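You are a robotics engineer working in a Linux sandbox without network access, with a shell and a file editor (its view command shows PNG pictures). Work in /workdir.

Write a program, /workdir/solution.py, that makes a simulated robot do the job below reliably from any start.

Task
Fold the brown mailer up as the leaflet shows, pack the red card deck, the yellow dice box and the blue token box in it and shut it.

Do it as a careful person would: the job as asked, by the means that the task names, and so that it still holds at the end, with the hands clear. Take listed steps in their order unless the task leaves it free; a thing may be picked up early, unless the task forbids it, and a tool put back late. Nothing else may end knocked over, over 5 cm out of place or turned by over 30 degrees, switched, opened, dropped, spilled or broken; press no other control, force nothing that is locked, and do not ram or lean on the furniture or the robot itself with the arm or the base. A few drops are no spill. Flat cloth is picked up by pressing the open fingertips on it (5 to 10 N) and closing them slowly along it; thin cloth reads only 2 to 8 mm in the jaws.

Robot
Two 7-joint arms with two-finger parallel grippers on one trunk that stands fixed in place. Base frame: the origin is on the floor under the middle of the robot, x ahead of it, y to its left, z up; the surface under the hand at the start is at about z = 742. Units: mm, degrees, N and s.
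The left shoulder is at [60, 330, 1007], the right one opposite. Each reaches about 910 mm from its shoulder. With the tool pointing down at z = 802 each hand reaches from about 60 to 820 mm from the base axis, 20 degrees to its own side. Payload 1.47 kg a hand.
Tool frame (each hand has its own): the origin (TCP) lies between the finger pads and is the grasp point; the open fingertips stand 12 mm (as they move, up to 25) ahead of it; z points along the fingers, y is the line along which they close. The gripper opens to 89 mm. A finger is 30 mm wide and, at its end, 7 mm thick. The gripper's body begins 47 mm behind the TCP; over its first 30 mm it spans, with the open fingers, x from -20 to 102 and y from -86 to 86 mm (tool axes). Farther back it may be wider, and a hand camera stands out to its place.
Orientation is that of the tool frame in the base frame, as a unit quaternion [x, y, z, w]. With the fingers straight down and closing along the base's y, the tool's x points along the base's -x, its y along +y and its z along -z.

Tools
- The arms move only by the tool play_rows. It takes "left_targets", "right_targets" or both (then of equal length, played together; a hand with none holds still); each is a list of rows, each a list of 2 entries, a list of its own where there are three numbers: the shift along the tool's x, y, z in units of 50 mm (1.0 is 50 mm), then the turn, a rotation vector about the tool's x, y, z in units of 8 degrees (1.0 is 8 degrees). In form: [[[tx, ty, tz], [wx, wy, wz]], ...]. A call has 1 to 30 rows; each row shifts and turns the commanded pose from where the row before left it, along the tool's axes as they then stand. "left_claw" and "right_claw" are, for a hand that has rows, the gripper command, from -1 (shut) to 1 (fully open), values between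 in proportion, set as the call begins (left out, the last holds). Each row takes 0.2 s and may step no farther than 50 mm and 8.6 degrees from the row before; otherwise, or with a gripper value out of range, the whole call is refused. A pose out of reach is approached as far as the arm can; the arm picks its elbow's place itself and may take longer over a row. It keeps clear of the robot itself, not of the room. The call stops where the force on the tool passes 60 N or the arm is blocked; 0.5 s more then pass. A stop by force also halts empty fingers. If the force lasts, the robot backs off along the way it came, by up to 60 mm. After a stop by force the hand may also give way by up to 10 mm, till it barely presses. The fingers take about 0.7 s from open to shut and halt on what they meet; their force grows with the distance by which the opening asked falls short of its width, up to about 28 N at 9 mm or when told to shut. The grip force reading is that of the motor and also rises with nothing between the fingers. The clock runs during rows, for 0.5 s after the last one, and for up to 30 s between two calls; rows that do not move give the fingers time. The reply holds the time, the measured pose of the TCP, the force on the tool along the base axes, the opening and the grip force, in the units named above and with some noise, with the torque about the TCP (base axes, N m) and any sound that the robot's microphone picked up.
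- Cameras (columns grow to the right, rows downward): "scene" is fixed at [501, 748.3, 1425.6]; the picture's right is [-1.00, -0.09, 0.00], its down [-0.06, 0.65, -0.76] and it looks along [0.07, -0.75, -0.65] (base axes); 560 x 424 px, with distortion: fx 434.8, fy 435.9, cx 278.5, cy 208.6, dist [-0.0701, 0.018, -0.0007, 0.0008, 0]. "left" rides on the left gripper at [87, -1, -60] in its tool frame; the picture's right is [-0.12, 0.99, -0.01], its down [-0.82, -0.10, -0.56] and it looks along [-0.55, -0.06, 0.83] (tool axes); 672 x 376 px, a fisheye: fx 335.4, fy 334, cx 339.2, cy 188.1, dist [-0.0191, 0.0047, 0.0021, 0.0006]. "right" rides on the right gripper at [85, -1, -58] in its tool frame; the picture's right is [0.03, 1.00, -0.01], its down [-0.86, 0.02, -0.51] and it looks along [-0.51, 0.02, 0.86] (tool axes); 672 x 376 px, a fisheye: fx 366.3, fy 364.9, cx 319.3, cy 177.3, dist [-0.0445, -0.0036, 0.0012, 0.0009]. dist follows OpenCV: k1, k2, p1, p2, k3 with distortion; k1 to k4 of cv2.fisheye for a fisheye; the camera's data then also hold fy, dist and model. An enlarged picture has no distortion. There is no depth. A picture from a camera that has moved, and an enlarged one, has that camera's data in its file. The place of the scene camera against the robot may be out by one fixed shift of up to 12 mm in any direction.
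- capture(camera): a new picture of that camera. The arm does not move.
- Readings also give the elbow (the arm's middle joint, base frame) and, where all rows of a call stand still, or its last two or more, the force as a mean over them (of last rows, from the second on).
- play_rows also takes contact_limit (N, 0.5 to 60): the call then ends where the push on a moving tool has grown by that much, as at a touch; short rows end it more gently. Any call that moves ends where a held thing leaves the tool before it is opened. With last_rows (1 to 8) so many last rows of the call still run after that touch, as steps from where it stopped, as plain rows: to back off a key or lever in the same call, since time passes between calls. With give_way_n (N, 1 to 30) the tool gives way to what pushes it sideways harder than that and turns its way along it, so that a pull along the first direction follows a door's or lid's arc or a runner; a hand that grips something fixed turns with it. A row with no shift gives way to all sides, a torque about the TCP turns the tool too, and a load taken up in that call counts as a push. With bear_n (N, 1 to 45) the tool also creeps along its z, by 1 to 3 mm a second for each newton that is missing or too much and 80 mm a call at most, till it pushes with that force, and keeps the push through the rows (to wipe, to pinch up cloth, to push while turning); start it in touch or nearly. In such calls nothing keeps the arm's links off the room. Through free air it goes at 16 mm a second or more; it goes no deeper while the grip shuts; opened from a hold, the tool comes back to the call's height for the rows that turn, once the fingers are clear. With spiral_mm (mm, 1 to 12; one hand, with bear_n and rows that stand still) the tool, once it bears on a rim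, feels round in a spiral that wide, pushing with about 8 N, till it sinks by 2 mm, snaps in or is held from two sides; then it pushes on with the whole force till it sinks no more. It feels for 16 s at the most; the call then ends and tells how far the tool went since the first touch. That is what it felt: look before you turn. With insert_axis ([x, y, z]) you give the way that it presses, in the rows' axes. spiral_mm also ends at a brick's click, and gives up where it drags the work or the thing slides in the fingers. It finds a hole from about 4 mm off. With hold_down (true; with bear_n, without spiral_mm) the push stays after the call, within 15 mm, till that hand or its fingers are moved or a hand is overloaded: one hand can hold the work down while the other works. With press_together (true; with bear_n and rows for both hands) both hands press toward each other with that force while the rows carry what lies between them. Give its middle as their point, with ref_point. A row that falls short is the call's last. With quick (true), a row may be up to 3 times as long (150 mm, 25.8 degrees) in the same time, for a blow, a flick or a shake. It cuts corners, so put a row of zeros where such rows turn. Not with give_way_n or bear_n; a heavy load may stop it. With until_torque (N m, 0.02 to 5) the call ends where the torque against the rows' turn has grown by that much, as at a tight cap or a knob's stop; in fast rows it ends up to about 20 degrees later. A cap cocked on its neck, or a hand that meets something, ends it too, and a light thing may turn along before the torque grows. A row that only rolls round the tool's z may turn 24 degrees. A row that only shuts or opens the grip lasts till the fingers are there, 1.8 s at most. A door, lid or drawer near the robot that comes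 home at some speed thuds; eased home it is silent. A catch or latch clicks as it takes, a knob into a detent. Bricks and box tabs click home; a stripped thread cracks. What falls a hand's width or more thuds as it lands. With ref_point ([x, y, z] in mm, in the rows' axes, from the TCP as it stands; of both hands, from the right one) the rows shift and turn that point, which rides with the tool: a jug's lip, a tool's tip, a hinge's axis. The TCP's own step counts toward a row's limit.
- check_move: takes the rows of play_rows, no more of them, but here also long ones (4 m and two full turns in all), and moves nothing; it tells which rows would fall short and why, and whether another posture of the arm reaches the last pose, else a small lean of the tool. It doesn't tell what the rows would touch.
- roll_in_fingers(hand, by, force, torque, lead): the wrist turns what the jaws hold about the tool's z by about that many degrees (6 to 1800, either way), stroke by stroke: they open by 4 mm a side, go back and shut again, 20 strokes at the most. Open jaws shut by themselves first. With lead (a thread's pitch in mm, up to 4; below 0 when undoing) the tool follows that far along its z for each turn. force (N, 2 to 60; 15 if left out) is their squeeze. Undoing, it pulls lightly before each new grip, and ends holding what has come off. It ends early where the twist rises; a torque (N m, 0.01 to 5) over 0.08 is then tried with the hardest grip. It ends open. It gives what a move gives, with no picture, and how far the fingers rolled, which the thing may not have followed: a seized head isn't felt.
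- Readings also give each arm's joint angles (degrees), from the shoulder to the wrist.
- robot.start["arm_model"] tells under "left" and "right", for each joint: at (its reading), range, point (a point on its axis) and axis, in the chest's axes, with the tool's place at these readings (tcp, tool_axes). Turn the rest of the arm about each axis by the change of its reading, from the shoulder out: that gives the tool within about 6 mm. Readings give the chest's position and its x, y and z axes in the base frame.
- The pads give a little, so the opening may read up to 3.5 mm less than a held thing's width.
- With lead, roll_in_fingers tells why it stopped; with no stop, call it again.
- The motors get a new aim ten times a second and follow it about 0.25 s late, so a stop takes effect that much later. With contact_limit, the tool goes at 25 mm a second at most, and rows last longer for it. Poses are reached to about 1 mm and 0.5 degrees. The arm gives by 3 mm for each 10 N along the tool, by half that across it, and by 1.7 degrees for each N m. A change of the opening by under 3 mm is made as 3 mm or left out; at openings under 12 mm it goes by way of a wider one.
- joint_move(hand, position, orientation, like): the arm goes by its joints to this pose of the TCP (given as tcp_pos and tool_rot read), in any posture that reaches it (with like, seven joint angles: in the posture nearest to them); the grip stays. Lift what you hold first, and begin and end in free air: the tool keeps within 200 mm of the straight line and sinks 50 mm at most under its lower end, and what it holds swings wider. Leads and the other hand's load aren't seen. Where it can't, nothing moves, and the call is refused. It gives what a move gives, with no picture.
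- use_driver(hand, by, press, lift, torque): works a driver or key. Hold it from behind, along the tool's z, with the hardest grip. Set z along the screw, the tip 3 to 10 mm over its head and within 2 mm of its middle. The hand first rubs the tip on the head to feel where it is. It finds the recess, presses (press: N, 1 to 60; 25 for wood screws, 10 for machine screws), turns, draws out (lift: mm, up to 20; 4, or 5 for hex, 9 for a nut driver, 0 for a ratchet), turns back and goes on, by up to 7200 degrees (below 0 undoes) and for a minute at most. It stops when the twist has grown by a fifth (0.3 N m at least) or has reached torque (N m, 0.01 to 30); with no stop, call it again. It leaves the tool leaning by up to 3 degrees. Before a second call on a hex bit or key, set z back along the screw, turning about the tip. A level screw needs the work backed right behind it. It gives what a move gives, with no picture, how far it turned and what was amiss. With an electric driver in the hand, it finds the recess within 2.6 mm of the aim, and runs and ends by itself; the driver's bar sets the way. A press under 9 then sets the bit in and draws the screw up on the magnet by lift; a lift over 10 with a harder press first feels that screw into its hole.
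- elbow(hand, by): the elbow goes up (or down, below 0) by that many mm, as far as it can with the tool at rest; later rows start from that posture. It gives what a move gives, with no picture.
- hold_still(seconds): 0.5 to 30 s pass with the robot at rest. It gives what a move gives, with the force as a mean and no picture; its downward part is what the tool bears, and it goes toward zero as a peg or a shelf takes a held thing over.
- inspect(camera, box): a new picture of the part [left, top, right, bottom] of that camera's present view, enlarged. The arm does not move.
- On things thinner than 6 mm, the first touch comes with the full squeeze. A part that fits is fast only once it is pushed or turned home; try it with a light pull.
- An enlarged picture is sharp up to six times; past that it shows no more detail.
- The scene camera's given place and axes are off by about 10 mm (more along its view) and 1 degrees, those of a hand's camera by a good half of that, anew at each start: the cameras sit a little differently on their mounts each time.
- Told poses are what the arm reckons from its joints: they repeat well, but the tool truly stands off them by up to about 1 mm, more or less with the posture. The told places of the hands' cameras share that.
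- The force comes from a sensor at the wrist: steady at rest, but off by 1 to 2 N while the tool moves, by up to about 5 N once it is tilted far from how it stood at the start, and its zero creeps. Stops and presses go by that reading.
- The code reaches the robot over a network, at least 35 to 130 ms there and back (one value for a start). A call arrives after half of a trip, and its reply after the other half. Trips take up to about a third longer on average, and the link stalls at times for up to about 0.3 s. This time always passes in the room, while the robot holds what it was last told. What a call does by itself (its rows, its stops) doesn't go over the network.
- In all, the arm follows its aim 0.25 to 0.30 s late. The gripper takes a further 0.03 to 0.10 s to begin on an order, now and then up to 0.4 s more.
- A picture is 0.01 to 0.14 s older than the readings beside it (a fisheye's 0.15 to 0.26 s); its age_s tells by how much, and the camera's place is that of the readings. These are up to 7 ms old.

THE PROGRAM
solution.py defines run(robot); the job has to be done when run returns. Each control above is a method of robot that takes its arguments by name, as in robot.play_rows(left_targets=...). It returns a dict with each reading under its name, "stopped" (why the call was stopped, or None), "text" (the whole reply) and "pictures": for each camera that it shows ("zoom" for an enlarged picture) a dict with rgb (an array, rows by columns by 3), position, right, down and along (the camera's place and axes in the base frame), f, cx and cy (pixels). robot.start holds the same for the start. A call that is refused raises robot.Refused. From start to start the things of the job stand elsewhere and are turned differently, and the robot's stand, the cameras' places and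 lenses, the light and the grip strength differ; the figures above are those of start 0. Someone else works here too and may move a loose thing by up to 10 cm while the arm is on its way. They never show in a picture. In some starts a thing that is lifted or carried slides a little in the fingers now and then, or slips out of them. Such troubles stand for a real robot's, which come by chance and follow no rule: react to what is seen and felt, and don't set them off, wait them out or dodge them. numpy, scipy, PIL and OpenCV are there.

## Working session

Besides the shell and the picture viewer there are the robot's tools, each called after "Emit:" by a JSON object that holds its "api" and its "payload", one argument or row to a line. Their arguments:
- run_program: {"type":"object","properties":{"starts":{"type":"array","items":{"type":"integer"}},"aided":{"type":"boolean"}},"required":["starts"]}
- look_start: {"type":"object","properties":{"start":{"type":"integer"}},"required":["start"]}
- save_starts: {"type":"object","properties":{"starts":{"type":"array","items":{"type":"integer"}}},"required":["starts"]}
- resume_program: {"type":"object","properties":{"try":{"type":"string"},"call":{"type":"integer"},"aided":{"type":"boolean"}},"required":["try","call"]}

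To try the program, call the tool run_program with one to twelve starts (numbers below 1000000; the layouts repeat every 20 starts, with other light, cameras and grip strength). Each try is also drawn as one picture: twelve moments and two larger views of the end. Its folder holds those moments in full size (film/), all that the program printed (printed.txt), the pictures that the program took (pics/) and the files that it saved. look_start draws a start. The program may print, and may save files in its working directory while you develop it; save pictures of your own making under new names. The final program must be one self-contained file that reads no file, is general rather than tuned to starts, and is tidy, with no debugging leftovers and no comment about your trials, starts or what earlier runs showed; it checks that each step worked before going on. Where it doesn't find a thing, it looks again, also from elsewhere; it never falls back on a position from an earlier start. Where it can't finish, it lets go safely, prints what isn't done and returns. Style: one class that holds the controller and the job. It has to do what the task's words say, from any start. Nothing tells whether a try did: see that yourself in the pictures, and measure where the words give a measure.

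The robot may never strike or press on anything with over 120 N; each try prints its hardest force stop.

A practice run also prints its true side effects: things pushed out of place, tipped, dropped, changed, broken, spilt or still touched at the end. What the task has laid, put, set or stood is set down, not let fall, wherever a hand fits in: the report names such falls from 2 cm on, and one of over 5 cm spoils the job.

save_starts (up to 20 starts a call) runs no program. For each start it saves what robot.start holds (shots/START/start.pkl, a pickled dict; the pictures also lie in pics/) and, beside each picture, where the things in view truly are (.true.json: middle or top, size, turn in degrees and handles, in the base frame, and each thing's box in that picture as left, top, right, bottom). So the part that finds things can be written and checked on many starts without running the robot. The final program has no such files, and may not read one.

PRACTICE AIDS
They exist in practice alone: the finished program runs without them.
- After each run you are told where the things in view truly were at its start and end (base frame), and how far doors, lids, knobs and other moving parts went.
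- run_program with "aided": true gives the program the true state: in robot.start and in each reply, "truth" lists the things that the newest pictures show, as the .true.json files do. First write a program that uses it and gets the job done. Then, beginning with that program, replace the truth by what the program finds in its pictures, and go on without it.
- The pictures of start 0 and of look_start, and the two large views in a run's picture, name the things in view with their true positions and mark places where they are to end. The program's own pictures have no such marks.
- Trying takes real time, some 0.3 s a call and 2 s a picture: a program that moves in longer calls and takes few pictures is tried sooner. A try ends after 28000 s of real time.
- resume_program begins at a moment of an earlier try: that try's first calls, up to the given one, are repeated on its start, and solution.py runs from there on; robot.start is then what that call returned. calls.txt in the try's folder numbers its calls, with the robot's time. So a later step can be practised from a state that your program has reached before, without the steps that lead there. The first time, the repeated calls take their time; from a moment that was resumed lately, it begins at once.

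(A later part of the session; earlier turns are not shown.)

```bash
cd /workdir && sed -n 1,420p job.py
```

```text
    # ---- getting ready

    def survey(self):
        """Measure the table, the blank and the cameras' mounting errors."""
        views = [self.view(camera, self.robot.start['pictures']) for camera in ('scene', 'left', 'right')]
        self.scene = views[0]
        if not self.find_blank(views):
            self.state.update(x=500.0, y=0.0, turn=0.0)
        self.go({hand: self.pose(hand) for hand in NAME}, dict.fromkeys(NAME, 0))
        sizes = {**PLACE, 'L': 20, 'W': 12, 'H': 8}
        mounts = {(camera, n): slack for camera in ('scene', 'left', 'right')
                  for n, slack in {0: 7, 1: 7, 2: 7, 3: 0.8, 4: 0.8, 5: 0.8, 'halo': 1}.items()}
        for _ in range(4):
            self.state.update(dict.fromkeys(mounts, 0.0))
            self.rest(LEFT, RIGHT)
            views = self.pictures(LEFT, RIGHT)
            middle = np.clip(self.origin[1], -140, 140)
            for hand in NAME:
                for p, R in ((V(560, middle + hand * 110, 270), lean(hand, -hand * Y, out=30)),
                             (V(620, middle + hand * 90, 280), lean(hand, X, near=20))):
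                    self.travel(hand, self.local(p + self.table * Z, R))
                    views += self.pictures(hand)
                self.rest(hand)
            close = [view for view in views if view['camera'] != 'scene']
            if not self.find_blank(close):
                continue
            self.fit(close, {**sizes, **mounts, 'table': 10}, (16, 16, 12, 8, 5))
            hand = LEFT if self.origin[1] > 0 else RIGHT
            R = self.axes.T @ aim(-Z, -X - hand * 0.5 * Y)
            self.approach(hand, [(110 * Z, R), (25 * Z, R)], 0)
            if self.go({hand: (-15 * Z, R)}, step=2, contact_limit=3):
                continue
            self.state['table'] += self.tip(hand)[2] - 2.35
            self.move({hand: (110 * Z, R)})
            views += self.pictures(hand)
            self.rest(hand)
            self.climb([view for view in views if view['camera'] == 'scene'], {('scene', 3): 0.5, ('scene', 4): 0.5})
            self.fit(views, {**sizes, **mounts}, (12, 12, 8, 5, 3, 3))
            shares = [self.fit(part, {'x': 0.01}, (3,)) for part in (views[:3], views[3:-2], views[-2:])]
            self.rep_look(views, min(shares))
            if min(shares) > 0.8:
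                self.home = self.origin
                self.find_edge(views)
                return
        raise RuntimeError('the flat mailer was not found')

    def from_edge(self, points):
        """How far points of the base frame lie behind the table's front edge."""
        return points[..., 0] + tan(self.edge[1]) * points[..., 1] - self.edge[0]

    def edge_place(self):
        """The place (x, y, turn) at which the front wall juts over the table's edge."""
        x, a = self.edge
        y = np.clip(self.home[1], -170, 140)
        return V(x - tan(a) * y + (self.W / 2 + self.H - 50) / cos(a), y, a)

    def sweep_place(self):
        """The place at which the left hand reaches the far end of the lid."""
        x, y, a = self.edge_place()
        x = max(x - 25, 450)
        return V(x, y, max(a, np.interp(x, [470, 520], [5, 15])))

    def side_place(self, hand):
        """The place that gives this hand room to work on its side."""
        x, a = self.edge
        y = -hand * np.clip(70 - hand * self.home[1], -30, 200)
        return V(max(490, x - tan(a) * y + abs(tan(a)) * self.L / 2 + self.W / 2 + 20), y, 0)

    def ear_place(self, hand):
        return self.side_place(hand) if hand == self.sides()[0] else (self.side_place(hand) + self.pack_place()) / 2

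    def pack_place(self):
        """The place at which the mailer is packed and shut."""
        return V(max(self.side_place(hand)[0] for hand in NAME), np.clip(self.home[1], -70, 110), 0)

    def sides(self):
        return (RIGHT, LEFT) if self.home[1] > -100 else (LEFT, RIGHT)

    def place(self):
        return V(*[self.state[name] for name in PLACE])

    def stands_at(self, place):
        return np.abs((self.place() - place) / (15, 15, 4)).max() < 1

    def room_needed(self):
        """What the steps still to come sweep of the table, as (outlines in the mailer's frame, from, to)."""
        L, W, H = self.L, self.W, self.H
        if self.walled:
            return [([oblong(-W, W / 2 + 55, -L / 2 - 85, L / 2 + 85)], self.place(), self.pack_place())]
        first, before = map(self.ear_place, self.sides())
        reach = L / 2 + 2 * H + 10
        room = [([oblong(-W, W / 2 + 70, -L / 2 - 100, L / 2 + 100)], self.pack_place(), self.pack_place()),
                ([oblong(-W / 2, W / 2, -reach, reach)], self.sweep_place(), before),
                ([oblong(-W / 2, W / 2, -reach, reach)], before, first)]
        for hand in NAME:
            work = [oblong(-W / 2, W / 2, 0, hand * reach), oblong(-25, 15, 0, hand * (reach + 45)),
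                    oblong(-W / 2 - 80, W / 2 + 80, -hand * L / 2, hand * (L / 2 + 100))]
            room.append((work, first, self.side_place(hand)))
        if self.angle('back wall') < 45:
            flat = [panel[3] for panel in blank(L, W, H).values()]
            sweeper = oblong(1.5 * W + H, 1.5 * W + H + 65, 0, L / 2 + 45)
            notches = oblong(-1, 1, -1, 1) * V(W / 2 + 20, L / 2 + 0.455 * W + 33, 0)
            room += [(flat + [notches], self.place(), self.edge_place()), (flat, self.edge_place(), self.sweep_place()),
                     ([sweeper], self.sweep_place(), self.sweep_place())]
        return room

    def better_spot(self, name):
        """Where to slide a thing that is in the way, hemmed in or out of reach; None if it lies well."""
        grid = table_grid(self.table, 5.0)

        def distances(outlines):
            image = np.ones(grid.shape[:2], np.uint8)
            for outline in outlines:
                cv2.fillPoly(image, [np.round((outline - grid[0, 0])[:, 1::-1] / 5).astype(np.int32)], 0)
            image = 5 * cv2.distanceTransform(image, cv2.DIST_L2, 5).clip(0, 100)
            return lambda points: sample(image, (points - grid[0, 0])[..., 1::-1] / 5)

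        def reach(points):
            side = np.sign(here[1] if self.walled else points[..., 1])  # no arm crosses behind the upright lid
            return np.hypot(points[..., 0] - SHOULDER[0], side * points[..., 1] - SHOULDER[1])

        rim = self.rims(name)[0] @ self.corners(self.state, name)[1]
        here, across = rim.mean(0), turn(Z, self.state[name, 'turn']) @ Y
        others = {n: self.corners(self.state, n)[1] for n in self.unpacked() if n != name}
        from_room = distances([outline @ turn(Z, a).T + V(x, y, 0) for outlines, start, end in self.room_needed()
                               for x, y, a in np.linspace(start, end, 12) for outline in outlines])
        from_later = distances([others[n] for n in self.unpacked()[self.unpacked().index(name) + 1:]])
        fingers = here + np.outer((1, -1), across) * (self.state[name, 'W'] / 2 + 14)
        if from_room(rim).min() > 8 and 300 < reach(here) < 688 and from_later(fingers).min() > 18:
            return None
        from_things = distances([*others.values()] + [c @ self.axes.T + self.origin for c, _ in folded(self.state).values()])
        length = np.linalg.norm(grid - here, axis=2)
        scraping = np.mean([(54 - from_things(here + f * (grid - here))).clip(0) for f in np.linspace(0, 1, 20)], 0)
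        faults = (3 * (72 - from_room(grid)), 120 - distances(others.values())(grid), scraping * length / 10,
                  340 - reach(grid), (3 if self.walled else 0.8) * (reach(grid) - 660), 3 * (65 - self.from_edge(grid)),
                  np.linalg.norm(grid - self.home, axis=2) - 370)
        cost = length + 20 * np.clip(faults, 0, None).sum(0)
        spot = grid[np.unravel_index(cost.argmin(), cost.shape)]
        return spot if np.linalg.norm(spot - here) > 12 else None

    def find_items(self):
        """Look for the things that are not packed yet, if need be from more places."""
        views = self.look()[:2] + [self.capture('scene')]
        for view in views:  # the mailer may hide them
            view['free'] *= 1 - self.outline(view, self.state, self.rims())[0] * view[MAILER]
        missing = [name for name in self.unpacked() if not self.find_item(views, name)]
        for hand, y in ((RIGHT, -100), (LEFT, 100), (RIGHT, -280), (LEFT, 280)):
            if missing:  # from over the lid, the camera sees both behind it and into the mailer
                p = V(min(self.origin[0] + self.W / 2, 620), np.clip(self.origin[1], -70, 110) + y, self.table + 330)
                self.travel(hand, self.local(p, lean(hand, -hand * Y, out=20)))
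                self.wait(0.5)
                views = [self.capture(NAME[hand])]
                self.rest(hand)
                missing = [name for name in missing if not self.find_item(views, name)]
        self.rep_items()
        if missing:
            raise RuntimeError(f'the {missing[0]} was not found')

    def unpacked(self):
        return [name for name in ITEMS if name not in self.packed]

    def item(self, name):
        """The middle of a thing's underside and its long axis, in the mailer's frame."""
        p = V(self.state[name, 'x'], self.state[name, 'y'], self.table + self.state[name, 'floor'])
        p, R = self.local(p, turn(Z, self.state[name, 'turn']))
        return p, R[:, 0]

    def above(self, hand, p):
        """A place over a point from which the hand travels clear of the upright lid."""
        away = self.from_shoulder(hand, p)
        return V(*p[:2], 290 if self.walled else 150) - unit(away) * np.interp(np.linalg.norm(away), [500, 700], [0, 80])

    def still_there(self, hand, name):
        """Measure a thing again from close above. False if it is not where it was seen."""
        before = self.item(name)[0]
        self.wait(0.5)
        found = self.find_item([self.capture(NAME[hand])], name)
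        self.rep_items(name, found)
        return found and np.linalg.norm(self.item(name)[0] - before) < 25

    def slide(self, name, spot, newtons):
        """Draw a thing over the table under the fingertips."""
        p, goal = self.item(name)[0], self.axes.T @ (spot - self.origin)
        hand = LEFT if self.state[name, 'y'] + spot[1] > 0 else RIGHT
        away = self.from_shoulder(hand, p)
        tilt = np.interp(np.linalg.norm(away), [620, 880], [0, 48])
        R = turn(np.cross(away, Z), tilt) @ aim(-Z, turn(Z, hand * (20 if self.walled else -70)) @ away)
        top = (self.state[name, 'H'] + stand_off(Z, R)) * Z
        self.approach(hand, [(self.above(hand, p), R), (p + 100 * Z, R)], 0, [(p + top, R), (goal + top, R)])
        if self.still_there(hand, name):
            self.move({hand: (self.item(name)[0] + top + 3 * Z, R)})
            self.bear(hand, newtons)
            self.rep('on item', hand)
            self.go({hand: (goal + self.pose(hand)[0][2] * Z, R)}, step=12, still=2, bear_n=newtons, insert_axis=(R.T @ -Z).tolist())
            self.rep('slid', hand)
            self.sync(hand)
        self.move({hand: [self.shifted(hand, 30 * Z), (self.above(hand, self.pose(hand)[0]), R)]})
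        self.rest(hand)

    def make_room(self):
        """Find the things to pack, and slide those aside that lie badly."""
        for _ in range(7):
            self.find_items()
            for name in self.unpacked():
                x, y, _ = np.abs(self.item(name)[0])
                if self.walled and x < self.W / 2 and y < self.L / 2:  # it slipped from the fingers over the mailer
                    if y > self.L / 2 - 65:
                        self.slide(name, self.origin, 3.5)
                    self.packed.append(name)
            spots = {name: self.better_spot(name) for name in self.unpacked()}
            spots = {name: spot for name, spot in spots.items() if spot is not None}
            if not spots:
                return
            name = max(spots, key=lambda n: np.linalg.norm(self.item(n)[0]))
            self.rep(f'slide {name} to {spots[name]}')
            self.slide(name, spots[name], 11)

    # ---- holding the mailer

    def pin(self, hand, x, y, R, newtons=22, travel=True):
        """Hold the card down under the shut fingertips."""
        path = [(V(x, y, z + 1.5 + stand_off(Z, R)), R) for z in (120, self.H + 20, 20, 10, 3)]
        if travel:
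            self.travel(hand, path[0], path[-1:])
        self.move({hand: path[1:]}, {hand: 0})
        self.bear(hand, newtons)
        if self.moved():
            raise RuntimeError('the mailer is not where it was to be held')

    def front_grip(self, hand):
        """The pose for pinching the front wall: near this hand's end, or in the middle once its wing is folded."""
        y, out = self.L / 2 - 55, 30 if self.angle('back wall') > 45 else 18
        if self.angle(f'{NAME[hand]} lid wing') > 45:
            y, out = 10, 14
        return V(-self.W / 2, hand * y, self.H - 22), lean(hand, -hand * Y, out=out)

    def holds(self, hand):
        """Whether the hand has the front wall in its fingers, at the right place."""
        in_place = np.abs(self.tip(hand) - self.front_grip(hand)[0]).max() < 14
        return self.holder == hand and 1 < self.read(hand, 'opening') < 8 and in_place

    def hold_front(self, hand):
        """Pinch the front wall from above."""
        def astride():
            rock, crease = turn(Y, self.angle('base')), self.W / 2 * X
            return crease + rock @ (grip[0] - crease - self.H * cos(self.angle('front wall')) / 2 * X), rock @ grip[1]

        grip = self.front_grip(hand)
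        for _ in range(4):
            self.free_hands()
            p, R = astride()
            self.travel(hand, (p - 90 * R[:, 2] - 35 * X, R), [grip])
            if self.moved():
                continue
            p, R = astride()
            self.move({hand: [(p - 50 * R[:, 2], R), (p - 30 * R[:, 2], R)]}, {hand: 40})
            if self.go({hand: (p, R)}, step=8, contact_limit=8):
                self.go({hand: [(p, R), grip]}, {hand: 0}, still=2)
                self.state.update({'base': 0, 'front wall': 90})
            self.holder = hand
            self.rep('pinched', hand)
            if self.holds(hand):
                return
        raise RuntimeError('the front wall could not be taken hold of')

    def let_go(self, opening=20):
        hand, self.holder = self.holder, None
        self.grip(hand, opening)
        p, R = self.shifted(hand, -42 * self.pose(hand)[1][:, 2])
        self.move({hand: [(p, R), (p + V(-30, hand * 20, 30), R)]})

    def free_hands(self):
        if self.holder:
            self.let_go()
        self.rest(LEFT, RIGHT)

    def bring(self, hand, place):
        """Take the mailer by its front wall to a place, and keep hold of it."""
        for _ in range(4):
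            if not self.holds(hand):
                self.hold_front(hand)
            elif self.stands_at(place):
                return
            pose = self.pose(hand)
            self.state.update(zip(PLACE, place))
            self.move({hand: pose, -hand: self.rest_pose(-hand)}, step=15)
            self.look()
        raise RuntimeError('the mailer does not follow the hand')

    def set_down(self):
        """Leave the mailer between the hands."""
        for _ in range(4):
            if not self.holder and self.stands_at(self.pack_place()):
                return
            self.bring(self.holder or (LEFT if self.state['turn'] < 0 else RIGHT), self.pack_place())
            self.free_hands()
            self.look()
        raise RuntimeError('the mailer does not stay where it is put')

    # ---- the front and back walls

    def push_to_edge(self):
        """Push the flat blank, a hand in a notch on either side, till its front wall juts over the table's edge."""
        def notch(hand, gap, z, f=0.0):
            end = -np.sign((turn(Z, -spin / 2) @ shift)[0] - hand * np.radians(spin) * y)
            corner, R = V(end * x, hand * y, 0), turn(Z, f * spin)
            if self.from_edge(self.origin + self.axes @ corner) > 18:
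                z -= 3  # fingertips that graze the table cannot climb onto the card
            near = np.interp(np.linalg.norm(self.from_shoulder(hand, corner)), [680, 750], [0, 12])
            return f * shift + R @ (corner + V(end * gap, hand * gap, z)), R @ lean(hand, -hand * Y, near=near)

        x, y = self.W / 2 + 8.3, self.L / 2 + 0.455 * self.W + 14
        for _ in range(5):
            off = self.edge_place() - self.place()
            shift, spin = self.axes.T @ V(*off[:2], 0), off[2]
            if abs(shift[0]) < 7 and abs(shift[1]) < 30 and abs(spin) < 3:
                return
            for hand in NAME:
                self.travel(hand, notch(hand, 6, 150), [notch(hand, 6, 0), notch(hand, 0, 0, 1)])
            if not self.moved():
                self.go({h: [notch(h, 6, z) for z in (28, 11, 4, 1)] for h in NAME}, dict.fromkeys(NAME, 0), still=1)
                self.rep('landed', LEFT, RIGHT)
                if self.go({h: [notch(h, 0, 1, f) for f in span(0, 1, 0.2)] for h in NAME}, step=5, contact_limit=15):
                    self.state.update(zip(PLACE, self.edge_place()))
                self.rep('dragged', LEFT, RIGHT)
                self.move({h: [self.shifted(h, V(0, h * 6, z)) for z in (20, 110)] for h in NAME})
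            self.rest(LEFT, RIGHT)
            self.look()
        raise RuntimeError('the blank could not be pushed to the edge of the table')

    def overfold(self, hand, arc, start, newtons):
        """Push a long wall over, press it down as far as it goes, and let the crease set."""
        self.go({hand: [arc(hand, a) for a in span(start, 150, 7)]})
        self.rep('150', hand, -hand)
        self.bear(hand, newtons, arc(hand, 160)[0] - arc(hand, 155)[0])
        self.wait(5)
        self.rep('far', hand, -hand)

    def front_arc(self, hand, a):
        """The fingers pushing the front wall, which stands at this angle."""
        R = lean(hand, -hand * Y, out=20, near=25)
        up = np.interp(a, [60, 70], [16, 0])
        along, normal = V(-cos(a), 0, sin(a)), V(-sin(a), 0, -cos(a))
        p = V(-self.W / 2, hand * 30, 1.5) + (self.H - 16 + up) * along
        if up:
            return p + 1.5 * normal + R @ V(0, hand * 7, up), R
        return p + stand_off(normal, R) * normal, R

    def front_wall(self, newtons):
        start = max(self.angle('front wall') - 25, 0)
        if not start:
            self.push_to_edge()
        hand = RIGHT if self.origin[1] > 35 else LEFT  # the one that is not cramped by its shoulder
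        self.pin(-hand, self.H - self.W / 2 + 18, -hand * 45, lean(-hand, X, out=15), 28)
        p, R = self.front_arc(hand, start)
        self.approach(hand, [(p + V(-14, hand * 20, 110), R), (p + V(-14, 0, 70), R), (p + V(-14, 0, -6), R)], 0,
                      [self.front_arc(hand, a) for a in (80, 155)], 60)
        self.go({hand: [(p - 6 * Z, R)] + [self.front_arc(hand, a) for a in span(start, 80, 6)]})
        self.rep('80', hand, -hand)
        self.overfold(hand, self.front_arc, 87, newtons)
        self.go({hand: [self.front_arc(hand, a) for a in span(151, 75, 10)]})
        self.state.update({'front wall': 93, 'left front ear': -44, 'right front ear': -44})
        self.move({hand: self.shifted(hand, V(-20, hand * 10, 100)), -hand: self.shifted(-hand, 130 * Z)})
        self.rest(LEFT, RIGHT)
        self.look('front wall', 'left front ear', 'right front ear')

    def lid_arc(self, hand, a):
        """The fingers under the tuck flap, lifting it with the lid and the back wall to this angle."""
        r = self.H + self.W + 32
        off = 8 + 24 * max(cos(a), 0) + 6 * max(-cos(a), 0)
        p = V(self.W / 2 + r * cos(a) + off * sin(a), hand * (self.L / 2 - 38), max(17, 1.5 + r * sin(a) - off * cos(a)))
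        swing, out = np.interp(a, [20, 125], [10, -20]), np.interp(a, [20, 125], [60, 50])
        return p, turn(Z, hand * swing) @ lean(hand, -hand * Y, out=out)

    def back_arc(self, hand, a):
        """The fingers pushing the back wall, which stands at this angle."""
        R = lean(hand, -hand * Y, out=25, near=-8)
        along, normal = V(cos(a), 0, sin(a)), V(sin(a), 0, -cos(a))
        return V(self.W / 2, hand * 20, 1.5) + (self.H - 16) * along + stand_off(normal, R) * normal, R

    def start_back_wall(self):
        """Lift the blank to get a finger under the lid, and break the back wall's crease with the base held."""
        self.bring(RIGHT, self.sweep_place())
        p, R = held = self.pose(RIGHT)
        q, Q = self.lid_arc(LEFT, 0)
        roll = turn(X, 15)
        self.travel(LEFT, (q + V(-20, 45, 140), Q), [self.lid_arc(LEFT, a) for a in (0, 60, 128)] + [self.back_arc(LEFT, 150)], 45)
        self.move({RIGHT: (roll @ p + 55 * Z, roll @ R), LEFT: [(q + V(0, 50, 100), Q), (q + 45 * Y, Q)]}, {LEFT: 0}, step=25)
        self.rep('tilted', RIGHT)
        self.move({LEFT: (q, Q)}, step=20)
        self.go({RIGHT: held}, step=5, contact_limit=15)
        self.let_go(60)
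        self.state.update({'back wall': max(self.angle('back wall'), 8), 'lid': 5})
        self.state.update(zip(PLACE, self.place() - (12, 5, 0)))  # once free, the blank slips a little down the finger
        self.pin(RIGHT, 14, -25, lean(RIGHT, Y, out=20), travel=False)
        self.rep('pinned', RIGHT)
        self.go({LEFT: [self.lid_arc(LEFT, a) for a in span(10, 66, 6)]}, still=10)
        self.rep('66', LEFT)
        self.go({LEFT: [self.lid_arc(LEFT, a) for a in span(60, 32, 8)]})
        self.state['back wall'] = 31
        self.move({RIGHT: self.shifted(RIGHT, (self.H + 20) * Z)})

    def back_wall(self, newtons):
        if self.angle('back wall') < 40:
            self.start_back_wall()
        else:
            p, R = self.lid_arc(LEFT, 30)
            self.approach(LEFT, [(p + V(0, 70, 60), R), (p + 60 * Y, R), (p, R)], 0, [self.lid_arc(LEFT, 128)], 45)
        self.pin(RIGHT, 15, -(self.L / 2 + 2 * self.H - 25), lean(RIGHT, X, out=15))
        self.go({LEFT: [self.lid_arc(LEFT, a) for a in span(35, 128, 7)]}, still=2)
        self.rep('128', LEFT)
        self.go({LEFT: self.back_arc(LEFT, 112)}, step=20)
        self.overfold(LEFT, self.back_arc, 118, newtons)
        self.go({LEFT: [self.back_arc(LEFT, a) for a in span(151, 112, 8)]})
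        self.go({LEFT: [self.lid_arc(LEFT, a) for a in span(115, 75, 8)]}, step=25)
        self.state.update({'back wall': 86, 'left back ear': -35, 'right back ear': -35})
        self.move({LEFT: self.shifted(LEFT, V(0, 110, 50)), RIGHT: self.shifted(RIGHT, V(-20, -20, 130))})
        self.rest(LEFT, RIGHT)
        self.look('back wall', 'left back ear', 'right back ear', other={'back wall': 24, 'left back ear': 0, 'right back ear': 0})
```

```bash
cd /workdir && sed -n 420,840p job.py
```

```text
    def long_wall(self, name, fold, upright):
        """Fold the front or the back wall, harder each time, till it stays up."""
        for newtons in (32, 42, 45):
            if self.angle(name) < upright:
                self.make_room()
                fold(newtons)
        if self.angle(name) < upright - 10:
            raise RuntimeError(f'the {name} does not stand')

    # ---- the ears and the side walls

    def ear_arc(self, hand, end, a):
        """The fingers pushing an ear, which stands at this angle; the camera stays outside the lid's wing."""
        R = turn(Z, hand * end * np.interp(a, [60, 140], [0, 8])) @ lean(hand, -hand * Y, out=72 if end > 0 else 52)
        along, normal = hand * cos(a) * Y - end * sin(a) * X, end * cos(a) * X + hand * sin(a) * Y
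        edge = V(end * self.W / 2 + 5.5 * (end > 0), hand * (self.L / 2 - 3.3), 27) + 0.45 * self.W * along
        if a < 0:  # bent backwards, it is drawn round by its free edge
            return edge + V(end * 9, -hand * 16, 0), R
        return edge - 16 * along + stand_off(normal, R) * normal, R

    def ear(self, hand, end):
        """Push an ear in far enough for it to spring back to a right angle."""
        arc = [self.ear_arc(hand, end, a) for a in span(-60, 157, 9)]
        p, R = arc[0]
        way = (V(45, hand * 25, 200), V(30, hand * 10, 30), 4 * X) if end > 0 else (V(0, hand * 20, 130), V(-8, 0, 70), -8 * X)
        self.approach(hand, [(p + by, R) for by in way], 0, arc[::8], 15)
        self.go({hand: arc})
        self.wait(5)
        self.rep('far', hand)
        self.state[f'{NAME[hand]} {END[end]} ear'] = 88
        self.go({hand: [self.ear_arc(hand, end, a) for a in span(157, 70, 15)]})
        self.move({hand: [(V(-20, hand * (self.L / 2 + 45), z), R) for z in (50, 145)]})

    def ears(self, hand):
        names = {end: f'{NAME[hand]} {END[end]} ear' for end in (1, -1)}
        for _ in range(3):
            self.bring(-hand, self.ear_place(hand))
            for end, name in names.items():
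                if self.angle(name) < 76:
                    self.ear(hand, end)
            self.rest(hand)
            self.look(*names.values())
            if min(map(self.angle, names.values())) >= 76:
                return
        raise RuntimeError(f'the {NAME[hand]} ears do not stay folded')

    def side_arc(self, hand, a):
        """The fingers under the side wall's free edge, with the wall at this angle."""
        roll = np.interp(a, [35, 80], [50, 0])
        R = lean(hand, -cos(roll) * X - hand * sin(roll) * Y, out=np.interp(a, [35, 85], [45, 0]))
        up = np.interp(a, [30, 45], [20, 0])
        r = 2 * self.H - 14 + up
        p = V(-5, hand * (self.L / 2 + r * cos(a) + 1.5 * sin(a)), 1.5 + r * sin(a) - 1.5 * cos(a))
        return p + up * R[:, 2] + hand * (7 * cos(roll) + 12 * sin(roll)) * np.cross(X, R[:, 2]), R

    def raise_side(self, hand):
        """Lift the mailer to get a finger under the side wall, and break its crease."""
        p, R = self.side_arc(hand, 14)
        held = self.pose(-hand)
        self.travel(hand, (p + V(0, hand * 20, 110), R), [(p + hand * 30 * Y, R), self.side_arc(hand, 85)])
        self.move({hand: [(p + V(0, hand * 30, 60), R), (p + hand * 30 * Y, R)], -hand: self.shifted(-hand, 55 * Z)},
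                  {hand: 0}, step=25)
        self.move({hand: (p, R)})
        self.go({-hand: held}, step=5, contact_limit=12)
        self.rep('down', hand, -hand)
        self.go({hand: [self.side_arc(hand, a) for a in span(18, 85, 6)]}, still=2)
        self.rep('85', hand)
        self.go({hand: [self.side_arc(hand, a) for a in span(85, 38, 8)]})
        self.state[f'{NAME[hand]} outer wall'] = 44
        self.move({hand: [self.shifted(hand, V(0, hand * 30, 25)), self.shifted(hand, V(0, hand * 25, 90))]})

    def wing_grip(self, hand):
        """The pose for pinching the lid's spread wing from the side."""
        R = turn(Y, -self.lid()) @ turn(Z, hand * self.angle(f'{NAME[hand]} lid wing'))
        hinge = V(self.W / 2 + self.H * cos(self.angle('back wall')), hand * (self.L / 2 - 11.5), self.H + 1.5)
        return hinge + R @ V(0, hand * 28, 0.55 * self.W), R @ lean(hand, -hand * Y, out=68)

    def square(self, hand):
        """By the wing, set the back wall upright, so that its ear sits low, and the wing out of the side wall's way."""
        wing = f'{NAME[hand]} lid wing'
        p, R = self.wing_grip(hand)
        self.approach(hand, [(p + V(-10, hand * 85, 70), R), (p + V(0, hand * 55, 15), R), (p, R)], 60, swivel=20)
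        self.state.update({'back wall': 92, 'lid': -4, wing: -5})
        p, R = self.wing_grip(hand)
        self.go({hand: (p, R)}, {hand: 16}, step=10, still=2)
        self.go({hand: (p, R)}, {hand: 0}, still=5)
        self.rep('squared', hand)
        self.grip(hand, 24)
        self.state.update({'back wall': 90, 'lid': -1, wing: -1})
        self.move({hand: [(p + V(0, hand * 50, 15), R), (p + V(0, hand * 65, 40), R), (p + V(-30, hand * 75, 90), R)]})
        self.rep('left', hand)

    def roll_arc(self, hand, b, opening, fallen=0.0):
        """The open fingers astride the side wall, the inner one having turned the inner wall by this angle."""
        r, top = self.H - np.interp(b, [0, 90, 130, 155], [13, 17, 17, 14]), min(0.85 * b, 99)
        inboard = 6.7 * sin(top) + r * sin(b) - 1.5 * cos(b)
        z = self.H + 6.7 * cos(top) + r * cos(b) + 1.5 * sin(b) - setback(opening)
        R = turn(X, -hand * fallen)
        return V(-5, hand * self.L / 2, 1.5) + R @ V(0, hand * (opening / 2 - inboard), z), R @ aim(-Z, -X)

    def straddle(self, hand):
        """Stand the side wall up and get the fingers astride it, with the inner wall turned over the ears."""
        outer, top, inner = (self.angle(f'{NAME[hand]} {part}') for part in SIDE)
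        wide = self.H - 1
        last = self.roll_arc(hand, 155, 30)
        if top + inner > 45:  # it has been rolled before and has sprung open
            arc = [self.roll_arc(hand, 108, wide, fallen) for fallen in span(90 - outer, 0, 8)]
            p, R = arc[0]
            self.approach(hand, [(p + V(0, hand * 40, 130), R), (p - 40 * R[:, 2], R)], wide, [arc[0], last], 45)
        else:
            p, R = self.side_arc(hand, 24)
            self.approach(hand, [(p + V(0, hand * 15, 120), R), (p + V(0, hand * 30, 50), R), (p + hand * 30 * Y, R)], 0,
                          [self.side_arc(hand, 85), last])
            self.go({hand: [self.side_arc(hand, a) for a in span(24, 85, 7)]})
            self.move({hand: self.roll_arc(hand, -25, wide)}, {hand: wide})
            arc = [self.roll_arc(hand, b, wide) for b in span(-10, 108, 9)]
        self.go({hand: arc})
        self.rep('astride', hand)

    def pinch_home(self, hand):
        """Turn the inner wall down and pinch it against the outer one. True if the jaws close on the three layers."""
        for b in (118, 130, 142, 154):
            opening = (self.H - 16) * sin(b) + 13
            self.go({hand: self.roll_arc(hand, b, opening)}, {hand: opening}, still=1)
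        self.rep('b154', hand)
        for opening, outward in ((22, -8), (0, -3), (0, 6), (0, 11), (0, 15)):  # a pull outward helps the tabs along
            self.go({hand: (V(-5, hand * (self.L / 2 + outward), self.H - 47), aim(-Z, -X))}, {hand: opening}, step=8, still=3)
            self.rep(f'o{opening} {outward}', hand)
            if not 10.5 < self.read(hand, 'opening') < 34:
                break
        self.go({hand: (V(-5, hand * (self.L / 2 - 3), self.H - 47), aim(-Z, -X))}, step=8, still=2)
        return self.read(hand, 'opening') < 10.5

    def roll(self, hand):
        """Roll the inner wall over the ears and press its tabs into their slots. True if they click."""
        self.straddle(hand)
        self.heard = ''
        for _ in range(3):
            if self.pinch_home(hand):  # the pads draw the tabs down into the mouths of the slots
                self.go({hand: self.shifted(hand, -12 * Z)}, step=3, still=2, contact_limit=28)
                self.rep('drawn', hand)
                break
        self.grip(hand, 30)
        self.move({hand: self.shifted(hand, 70 * Z)})
        self.rep('off', hand)
        self.grip(hand, 0)
        self.move({hand: (V(-2, hand * (self.L / 2 - 6), self.H + 8), aim(-Z, -X))})
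        for newtons in (15, 26):
            if self.heard.count('click') < 2 and self.tip(hand)[2] > self.H - 3:
                self.bear(hand, newtons)
                self.wait(2)
                self.rep('seated', hand)
        self.state.update({f'{NAME[hand]} {part}': 90 for part in SIDE})
        self.move({hand: self.shifted(hand, V(-30, hand * 10, 70))})
        return 'click' in self.heard

    def side_wall(self, hand):
        parts = [f'{NAME[hand]} {part}' for part in SIDE]
        for _ in range(4):
            self.bring(-hand, self.side_place(hand))
            in_the_way = self.angle('back wall') > 85  # the wing is, as the side wall comes up
            if in_the_way:
                self.square(hand)
            if self.angle(parts[0]) < 25:
                self.raise_side(hand)
            if not in_the_way:
                self.square(hand)
            self.look(parts[0], 'back wall')
            if self.holds(-hand) and self.angle(parts[0]) >= 25 and self.angle('back wall') > 80:
                clicked = self.roll(hand)
                self.rest(hand)
                self.look(*parts, other=dict(zip(parts, (51, 55, 50))))
                if clicked and self.angle(parts[0]) > 80:
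                    self.locked += [*parts, 'front wall', 'back wall', f'{NAME[hand]} front ear', f'{NAME[hand]} back ear']
                    self.state.update(dict.fromkeys(self.locked[1:], 90))
                    return
        raise RuntimeError(f'the {NAME[hand]} side wall does not lock')

    # ---- packing

    def pack(self, name):
        """Lay one thing on the stack in the middle of the mailer."""
        for _ in range(6):
            self.make_room()
            if not self.stands_at(self.pack_place()):
                self.set_down()
            elif name not in self.packed:
                hand = LEFT if self.state[name, 'y'] > 0 else RIGHT
                if self.take(hand, name):
                    self.lay_in(hand, name)
                self.move({hand: (self.above(hand, self.tip(hand)), self.pose(hand)[1])}, {hand: 0})
                self.rest(hand)
            if name in self.packed:
                return
        raise RuntimeError(f'the {name} could not be packed')

    def take(self, hand, name):
        """Grip a thing by its long sides. True if it is in the fingers."""
        def grasp(camera):
            p, along = self.item(name)
            return p + (5 - setback(self.state[name, 'W'])) * Z, aim(-Z, along * np.sign(along @ camera)) @ turn(Y, -pitch)

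        def route(p, R):
            cost, carry = self.carry_path(hand, p, R)
            poses = [(self.above(hand, p), R), (p + 85 * Z, R), (p, R), *carry]
            return self.plan(hand, poses)[0] - cost, poses

        away = self.from_shoulder(hand, self.item(name)[0])
        pitch = np.interp(np.linalg.norm(away), [640, 690], [6, 0])  # keeps the wrist off the upright lid
        for _ in range(2):
            way = max((route(*grasp(sign * self.item(name)[1])) for sign in (1, -1)), key=lambda option: option[0])[1]
            self.approach(hand, way[:2], 89, way[2:])
            if not self.still_there(hand, name):
                return False
            p, R = grasp(way[0][1][:, 0])
            if R[:, 0] @ way[0][1][:, 0] > cos(20):
                break
            self.move({hand: way[0]})
        width = self.state[name, 'W']
        self.move({hand: [(p + 80 * Z, R), (p + 25 * Z, R)]}, {hand: width + 24})
        if self.go({hand: (p, R)}, step=6, contact_limit=6):
            self.go({hand: (p, R)}, {hand: width - 8}, still=3)
            self.rep('grasp', hand)
            if self.grips(hand, name):
                return True
            self.grip(hand, width + 20)
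        self.move({hand: self.shifted(hand, 50 * Z)})
        return False

    def crowding(self, poses):
        """How much the gripper, in these poses, crowds the upright lid or strays out to where other things stand."""
        balls = gripper_balls(75)
        points = np.array([p + (balls[:, :3] - TIP) @ R.T for p, R in poses])
        x, y = points[..., 0] - self.W / 2, np.abs(points[..., 1]) - self.L / 2 - self.H + 20
        astray = np.linalg.norm((points @ self.axes.T + self.origin - self.home)[..., :2], axis=2) + balls[:, 3]
        return max(25 - (np.hypot(x, y.clip(0)) - balls[:, 3]).min(), 0) + max(astray.max() - 430, 0) / 4

    def carry_path(self, hand, p, R):
        """From a grasp low over the table round the lid's wing and over the side wall: (its cost, its poses)."""
        def poses(points):
            return [(V(x, hand * (self.L / 2 + y), z), turn(Z, -hand * spin * f) @ R) for x, y, z, f in points]

        low, high, out = p[2] + 28, p[2] + self.H + 10, hand * p[1] - self.L / 2
        spin = np.degrees(np.arctan2(-hand * R[1, 0], -R[0, 0]))
        spin = (spin + 110) % 360 - 110  # the camera swings to the front, mostly by way of the inner side
        found = []
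        for wide in range(100, 221, 20):
            for x, y, early in ((p[0], max(wide, out), 0), (min(p[0], self.W / 2 + 50), wide, 0.6), (min(p[0], self.W / 2 + 110), wide, 0.85)):
                way = V((p[0], out, low, 0), (x, y, low, early), (-25, wide, low, max(early, 0.6)), (-25, 90, low, 0.85),
                        (-25, 45, high, 0.92), (-20, -self.L / 2, high, 1), (0, -self.L / 2, high, 1))
                found.append((self.crowding(poses(np.vstack(np.linspace(way[:3], way[1:4], 9)))) + wide / 20, poses(way)))
        return min(found, key=lambda option: option[0])

    def grips(self, hand, name):
        return -6 < self.read(hand, 'opening') - self.state[name, 'W'] < 5

    def lower(self, hand, name, z):
        """Let the thing, gripped at height z, down onto the stack, against the back wall. True if it got there."""
        tcp, R = self.read(hand, 'tcp_pos'), self.pose(hand)[1]
        self.state.update(zip([(name, n) for n in (*PLACE, 'floor')], (*tcp[:2], self.state['turn'], self.tip(hand)[2] - z)))
        share = self.fit([self.capture(NAME[hand])], {(name, 'x'): 8, (name, 'y'): 2, (name, 'floor'): 2}, (30, 20, 10, 5), name)
        self.rep_items(name, share)
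        slid = np.clip(self.item(name)[0][0] - self.tip(hand)[0], -15, 15) if share > 0.1 else 0.0
        z += 3 + sum(self.state[n, 'H'] for n in self.packed)
        x = self.W / 2 - max(1 + self.state[name, 'L'] / 2, 47)
        entered = self.go({hand: [(V(-slid, 0, h), R) for h in (self.tip(hand)[2], z + 9)]}, step=5, contact_limit=5)
        if not entered and self.tip(hand)[2] > z + 16:
            self.rep('caught', hand)
            return False
        self.go({hand: (V(x - slid, 0, self.tip(hand)[2] + 1), R)}, step=5)
        self.go({hand: (V(x - slid, 0, z - 12), R)}, step=4, contact_limit=5)
        self.rep('set', hand)
        return self.grips(hand, name)

    def lay_in(self, hand, name):
        """Carry the gripped thing into the mailer; if it cannot be set down there, it goes back to where it lay."""
        p, R = self.pose(hand)
        path, before = self.carry_path(hand, p, R)[1], self.state
        self.carrying = True
        over = self.go({hand: path}, still=2)
        for _ in range(3):
            if not over or not self.grips(hand, name) or self.moved():
                break
            if self.lower(hand, name, p[2]):
                self.packed.append(name)
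                break
            over = self.go({hand: path[-1]}, step=15, still=2)
        if name not in self.packed and self.grips(hand, name):
            self.state = before
            if over:
                self.go({hand: path[::-1]})
            self.go({hand: self.shifted(hand, (p[2] - 2 - self.tip(hand)[2]) * Z)}, step=5, contact_limit=5)
        self.carrying = False
        self.grip(hand, self.state[name, 'W'] + 8)
        self.move({hand: self.shifted(hand, (self.H + 15) * Z)})

    # ---- the lid

    def lid(self):
        """How far the lid leans forward from upright."""
        return self.angle('back wall') + self.angle('lid') - 90

    def wing_arc(self, hand, b, opening):
        """The open fingers astride the upright lid's edge, the near one having turned the wing by this angle."""
        r, R = 41, turn(Y, -self.lid())
        hinge = V(self.W / 2 + self.H * cos(self.angle('back wall')), 0, self.H + 1.5)
        x = -r * sin(b) + 1.5 * cos(b) + opening / 2
        y = self.L / 2 - 11.5 + r * cos(b) + 1.5 * sin(b) - setback(opening) + 2
        return hinge + R @ V(x, hand * y, 0.47 * self.W), R @ lean(hand, -hand * Y, out=68)

    def wing(self, hand):
        name = f'{NAME[hand]} lid wing'
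        for _ in range(3):
            if self.angle(name) > 80:
                return
            self.bring(-hand, self.side_place(hand))
            p, R = self.wing_arc(hand, -35, 54)
            self.approach(hand, [(p + V(-10, hand * 65, 70), R), (p + hand * 45 * Y, R), (p, R)], 54,
                          [self.wing_arc(hand, 162, 16)], 20)
            self.go({hand: [self.wing_arc(hand, b, 54) for b in span(-20, 115, 10)]}, still=2)
            self.rep('b115', hand)
            for b, opening in ((132, 36), (148, 26), (162, 16)):
                self.go({hand: self.wing_arc(hand, b, opening)}, {hand: opening}, still=1)
            self.wait(5)
            self.rep('b162', hand)
            p, R = self.wing_arc(hand, 80, 54)
            self.go({hand: [self.wing_arc(hand, b, 54) for b in (135, 120, 100)] + [(p, R)]}, {hand: 54})
            self.state[name] = 94
            self.move({hand: (p + hand * 50 * Y, R)})
            self.move({hand: (p + V(0, hand * 80, 70), R)}, {hand: 0})
            self.rest(hand)
            self.look(name)
        raise RuntimeError(f'the {name} does not stay folded')

    def steady(self, hand):
        """Bear on the top of the side wall, clear of the wing."""
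        R = lean(hand, X, out=52)
        p = V(-5, hand * (self.L / 2 - 6), self.H + 9)
        self.approach(hand, [(p + V(-20, hand * 70, 90), R), (p + V(-10, hand * 40, 30), R), (p + 5 * Z, R)], 0)
        self.bear(hand, 22)
        self.rep('steady', hand)
        if self.moved():
            raise RuntimeError('the mailer is not where it was to be held')

    def flap_pose(self, lid, flap):
        """The left hand holding the tuck flap by its side edge, at these angles of lid and flap."""
        along = turn(Y, -lid - flap) @ Z
        p = V(self.W / 2, self.L / 2 - 31, self.H + 1.5) + (self.W - 4.5) * turn(Y, -lid) @ Z + 22 * along
        return p, aim(-Y, -along)

    def crease_flap(self):
        p, R = self.flap_pose(self.lid(), self.angle('tuck flap'))
        self.approach(LEFT, [(p + V(0, 90, 40), R), (p + 60 * Y, R), (p, R)], 60, [self.flap_pose(40, 82)], 50)
        self.go({LEFT: (p, R)}, {LEFT: 0}, still=3)
        self.rep('pinched', LEFT)
        self.move({LEFT: [self.flap_pose(*angles) for angles in ((5, 20), (10, 40), (15, 55), (20, 70), (30, 78), (40, 82))]})
        self.wait(4)
        self.rep('creased', LEFT, RIGHT)
        self.go({LEFT: [self.flap_pose(*angles) for angles in ((34, 70), (28, 58), (22, 47))]}, still=1)
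        self.grip(LEFT, 20)
        self.state.update({'lid': 112 - self.angle('back wall'), 'tuck flap': 47})
        self.move({LEFT: self.shifted(LEFT, 45 * Y)})
        self.rep('out', LEFT)

    def roof_pose(self, lid, flap):
        """The left hand's open fingers astride the flap's crease: one pushes the flap, the other follows the lid."""
        up, along = turn(Y, -lid) @ Z, turn(Y, -lid - flap) @ Z
        ridge = V(self.W / 2, self.L / 2 - 45, self.H + 1.5) + (self.W - 4.5) * up
        front = ridge + 38 * along + 1.5 * np.cross(Y, along)
        gap = (ridge - front) @ np.cross(Y, up) + 3.5
        across = (gap * np.cross(Y, up) - np.sqrt(STRIDE ** 2 - gap ** 2) * up) / STRIDE
        R = aim(-Y, np.cross(across, Y))
        return front + across * STRIDE / 2 + 15 * R[:, 0], R

    def shut_arc(self, a):
        """The left hand's rear finger on the lid, which stands at this angle."""
        up = turn(Y, -a) @ Z
        rear = V(self.W / 2, self.L / 2 - 45, self.H + 1.5) + (self.W - 48) * up + 1.5 * np.cross(Y, up)
        return rear + V(-STRIDE / 2, 0, 15), aim(-Y, Z)

    def tuck(self):
        """Bend the flap under, lead it in behind the front wall and press the lid home. True if it stays there."""
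        apex = 2 * np.degrees(np.arcsin((self.H - 6) / 2 / (self.W - 4.5)))
        entry = V(90 - apex, 90 + apex / 2)  # lid and flap as the flap's edge just passes the front wall
        start = V(self.lid(), self.angle('tuck flap') + 5)
        led = [entry + by for by in ((-20, -4), (-14, 5), (-8, 12), (-3, 12), (2, 11), (8, 7)) if entry[0] + by[0] > start[0]]
        path = [self.roof_pose(*angles) for angles in [*span(start, led[0], 10), *led[1:]]] if led else []
        path += [self.shut_arc(a) for a in span(max(start[0], entry[0] + 13), 87, 3)]
        p, R = path[0]
        self.approach(LEFT, [(p + 35 * R[:, 0] + 70 * Y, R), (p + 35 * R[:, 0], R)], STRIDE, path[::4], 50)
        self.move({LEFT: path}, step=6)
        self.rep('87', LEFT, RIGHT)
        for newtons in (16, 26, 36):
            self.bear(LEFT, newtons)
            self.wait(4)
            self.rep('pressed', LEFT, RIGHT)
            self.move({LEFT: self.shifted(LEFT, 20 * Z)})
            flush = self.go({LEFT: self.shut_arc(86.5)}, step=3, contact_limit=2.5)
            self.rep(f'flush {flush}', LEFT)
            if flush:
                break
        self.state.update({'lid': 88, 'tuck flap': 90, 'left lid wing': 90, 'right lid wing': 90})
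        self.move({LEFT: self.shifted(LEFT, 110 * Z), RIGHT: self.shifted(RIGHT, V(0, -30, 90))}, step=20)
        self.grip(LEFT, 0)
        self.rest(LEFT, RIGHT)
        self.look('lid', 'tuck flap', other={'lid': 48, 'tuck flap': 62})
        return flush and self.lid() > 76  # the outline does not show the last degrees

    def shut(self):
        if self.angle('tuck flap') < 35:
            self.set_down()
        for _ in range(3):
            self.steady(RIGHT)
            if self.angle('tuck flap') < 35:
                self.crease_flap()
            if self.tuck():
                return
        raise RuntimeError('the lid does not stay shut')
```

```bash
cd /workdir && cat lg && ./lg 066_start41 2 3 | cut -c1-260 | head -40; echo; ./lg 066_start44 2 3 | cut -c1-260 | head -30; sed -n 100,112p runs/066_start41/calls.txt | cut -c1-300
```

```text
#!/bin/sh
# lg run from to : compact log
sed -n "/== $2 /,/== $3 /p" runs/$1/log.txt | sed 's/  */ /g; s/\[ /[/g' | grep -v "left the tool\|^ [~^]\|File \"" 
== 2 raising the back wall after call 75
[79 117s] LOOK 0.99 [519.7 -84.3 -0.3] err[-0.3 0.7 -0.3] LFE=-38 RFE=-38
[80] items 0.00 red err[0.9 2.3 0.3 0.2 -0.3] yel err[1.2 0.1 0.5 -2.5 -0.7] blu err[-7.4 4.4 74.7 -6.9 -2.4]
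[85 122s] LOOK 1.00 [519.8 -84.4 -0.3] err[-0.2 0.6 -0.3] LFE=-38 RFE=-37
[88 128s] pinched r:[-54.4 -42.8 51.6] f[-0.1 -0.1 0.4] o3 LFE=-37 RFE=-37 M=[-0.8 -0.6 1.3] 0 t0
[93 131s] LOOK 0.98 [478.7 -86.3 6.9] err[-0.3 0.7 -0.1] LFE=-38 RFE=-37
[95 136s] tilted r:[-53.3 -55.3 94.1] f[-0.1 0.2 0.3] o3 FW=86 LFE=-37 RFE=-37 ROW=4 RWT=2 M=[0.3 0.2 52.3] 0 t15
[105 149s] LOOK 0.99 [467.3 -91.2 5.8] err[-1.7 -0.2 -0.2] BW=8 L=4 LFE=-37 RFE=-36
[105 149s] pinned r:[14.6 -24.3 6.7] f[-4.6 -2.4 21.9] o0 BW=7 LFE=-37 L=6 RFE=-37 M=[1.8 0. 1.3] 0 t0
[106 154s] 66 l:[155.9 56.2 189.8] f[2.1 1.6 1.1] o0 BW=62 L=10 RFE=-37 TF=2 M=[4.7 -0.3 1.3] -2 t0
 # 109 ['heard: thud']
[115 164s] LOOK 0.00 [482.3 133.8 83.8] err[94.3 238.8 52.8] BW=24 LFE=-37 RFE=-36
d(newtons)
 self.pin(RIGHT, 15, -(self.L / 2 + 2 * self.H - 25), lean(RIGHT, X, out=15))
 raise RuntimeError('the mailer is not where it was to be held')
RuntimeError: the mailer is not where it was to be held

[115 164s] RETRY l:[249.9 56.7 91.3] f[1.5 1.7 0.4] o0 r:[14.1 -219.8 0.3] f[-8.5 -1.1 21.7] o0 M=[-80.2 -5.8 -656.7] 25 t164
[-22.7 64.5 55.7 89.3 21.7 23.2 -95.4] [-62.9 37.3 57.4 130.9 -29.2 35. 9.1]
[127 191s] LOOK 0.00 [107.3 -271.2 -150.2] err[-280.7 -166.2 -181.2] BW=24 LFE=-37 RFE=-36
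[131 198s] LOOK 0.00 [107.3 -271.2 -150.2] err[-280.7 -166.2 -181.2] BW=24 LFE=-37 RFE=-36
[131 198s] TROUBLE the mailer is not to be seen l:[-35.2 214.7 319.5] f[0.3 0.3 0.9] o0 r:[-78.1 -203. 320.3] f[-0.2 0. 0.1] o0 M=[-80.2 -5.8 -655.7] 25 t164
[-80.3 27.8 125.8 112.6 -22.3 84.6 -114.9] [-117.8 36.6 138.8 121.8 -23.2 87.6 -137.6]

== 2 raising the back wall after call 88
[92 137s] LOOK 0.99 [491.8 140.7 1. ] err[2.8 -0.3 -0. ] FW=95 LFE=-44 RFE=-44
[93] items 0.00 red err[1. 1.7 0.3 -2.9 -2.8] yel err[0.7 0.6 0.1 -1.6 -1.7] blu err[2.7 -0.2 -0.8 -5. -1.4]
[98 143s] LOOK 0.98 [491.5 140.5 0.9] err[2.5 -0.5 -0.1] FW=95 LFE=-44 RFE=-43
[101 148s] pinched r:[-61.6 -34.8 46.8] f[0.2 -0.1 0.1] o3 LFE=-43 RFE=-44 M=[0.5 -0.5 1.5] 0 t0
[106 151s] LOOK 0.99 [463.8 139.2 4.5] err[1.8 0.2 -0.5] LFE=-44 RWT=3(0) RFE=-43
[108 156s] tilted r:[-63.8 -45.7 91.6] f[-0.2 0.2 -0.2] o3 FW=85 LFE=-43 RFE=-44 ROW=4 RWT=2 M=[-2.7 1.1 51.5] 1 t15
[118 168s] LOOK 0.96 [458.4 137.9 4.3] err[1.4 -0.1 0.3] FW=95 BW=7 L=7 LFE=-44 RFE=-43
[118 168s] pinned r:[7.8 -26.8 6.5] f[-5.2 -6.6 21.4] o0 BW=8 FW=94 L=6 RFE=-44 M=[-1.3 0.2 0.5] -0 t0
[119 174s] 66 l:[166.8 50.6 197. ] f[-0.9 1.8 -1.8] o0 BW=59 FW=94 L=11 RFE=-44 TF=2 M=[-0.3 0.1 0.5] -0 t0
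[128 184s] LOOK 0.81 [335.7 80.5 46.5] err[1.7 -0.5 -0.5] FW=95 BW=22 TF=3 LFE=-44 LBE=-3 RFE=-45
d(newtons)
 self.pin(RIGHT, 15, -(self.L / 2 + 2 * self.H - 25), lean(RIGHT, X, out=15))
 raise RuntimeError('the mailer is not where it was to be held')
RuntimeError: the mailer is not where it was to be held

[128 184s] RETRY l:[356. -188.9 94.4] f[-0.6 2. -2.3] o0 r:[1.8 -210. 1.7] f[-8.1 1.3 22.1] o0 BW=23 FW=94 LFE=-43 RFE=-43 M=[-0.8 1.6 0.5] 1 t1
[-44.6 62.2 55.2 87.3 16.9 46.7 -101.6] [-27.3 38.2 53.6 125.2 -32.5 29.8 42.4]
[140 212s] LOOK 0.64 [336.8 80.9 44.7] err[1.8 -1.1 -0.3] FW=98(94) BW=16(23) L=-6(-0) TF=7(1) LOW=-6 LLW=-9(1) LFE=-43 LBE=-4(0) ROW=6(-2) RWT=5(0) RIW=3(0) RLW=13(1) RFE=-46(-43) RBE=9
[144 217s] LOOK 0.65 [336.8 80.8 44.7] err[1.8 -1.2 -0.3] FW=98(94) BW=15(23) L=-4(-0) TF=10(1) LOW=-7 LLW=-11(1) LFE=-42 LBE=-4(0) ROW=7(-2) RWT=5(0) RIW=3(0) RLW=16(1) RFE=-47(-43) RBE=12
[145] items 0.00 red err[1.2 1.5 0. -3.2 -4. ] yel err[0.9 0.1 -0.1 -2.7 -1.6] blu err[2.9 -0.4 -0.5 -5.2 -1.6]
[150 225s] LOOK 0.64 [336.3 83.5 44. ] err[1.3 1.5 -1. ] FW=98(94) BW=15(23) L=-4 TF=11 LOW=-4(0) LLW=-9 LFE=-42 LBE=-10 ROW=6(-2) RWT=6(0) RIW=4(0) RLW=16(1) RFE=-44 RBE=15(0)
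[153 234s] pinched r:[-61.1 -35.9 46.3] f[0.3 0.1 -0. ] o3 BW=23 FW=82 LFE=-43 LOW=4 LWT=2 RFE=-43 ROW=-2 M=[0.1 0.5 5.5] -1 t9
[158 238s] LOOK 0.81 [466.3 142.1 5. ] err[4.3 0.1 0. ] BW=22 L=-4 TF=8 LOW=0(4) LLW=-10 LFE=-42 LBE=-4(2) ROW=6(-1) RWT=6(0) RIW=4(0) RLW=16 RFE=-44 RBE=21(0)
[160 244s] tilted r:[-66. -48.3 90.4] f[-0.2 0.1 -0.5] o3 BW=21 FW=70 LFE=-43 RFE=-43 RIW=2 ROW=5 RWT=2 M=[-8.3 0.7 47.5] -0 t23
[170 256s] LOOK 0.71 [457.5 150.7 6.8] err[-4.5 7.7 2.8] FW=92(87) BW=16 L=2(-2) TF=7(1) LLW=-10(0) LFE=-42 LBE=-4 RLW=14 RFE=-44 RBE=20(1)
[170 256s] pinned r:[9.6 -37.7 6.4] f[-7.2 -6.2 22.4] o0 BW=15 FW=87 L=-2 RFE=-43 M=[3.6 -8.2 0.5] -3 t0
[171 265s] 66 l:[167.5 52.2 198. ] f[-0.8 2. -1.5] o0 BW=62 FW=87 L=9 RFE=-43 TF=2 M=[6.7 -7.5 0.5] -4 t0
[180 275s] LOOK 0.75 [465.4 141.4 2.7] err[1.4 -1.6 -0.3] BW=26(30) L=4(1) TF=9(2) LOW=-3 LLW=-10(-0) LFE=-42 LBE=-4(1) ROW=-3(-0) RWT=3(-0) RLW=6(1) RFE=-45 RBE=19(1)
[181 284s] 128 l:[-67.5 51.2 184.5] f[-1.8 1.8 -0.2] o0 FW=87 LFE=-43 L=8 RFE=-43 M=[-1.3 2.7 1.5] 0 t0
100 145.7 s play_rows
101 147.5 s play_rows
102 148.6 s hold_still
103 148.7 s capture
104 148.8 s capture
105 149.0 s inspect
106 154.1 s play_rows
107 155.7 s play_rows
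108 157.1 s play_rows
109 159.4 s joint_move
110 161.2 s play_rows
111 163.1 s play_rows
112 164.2 s hold_still
```

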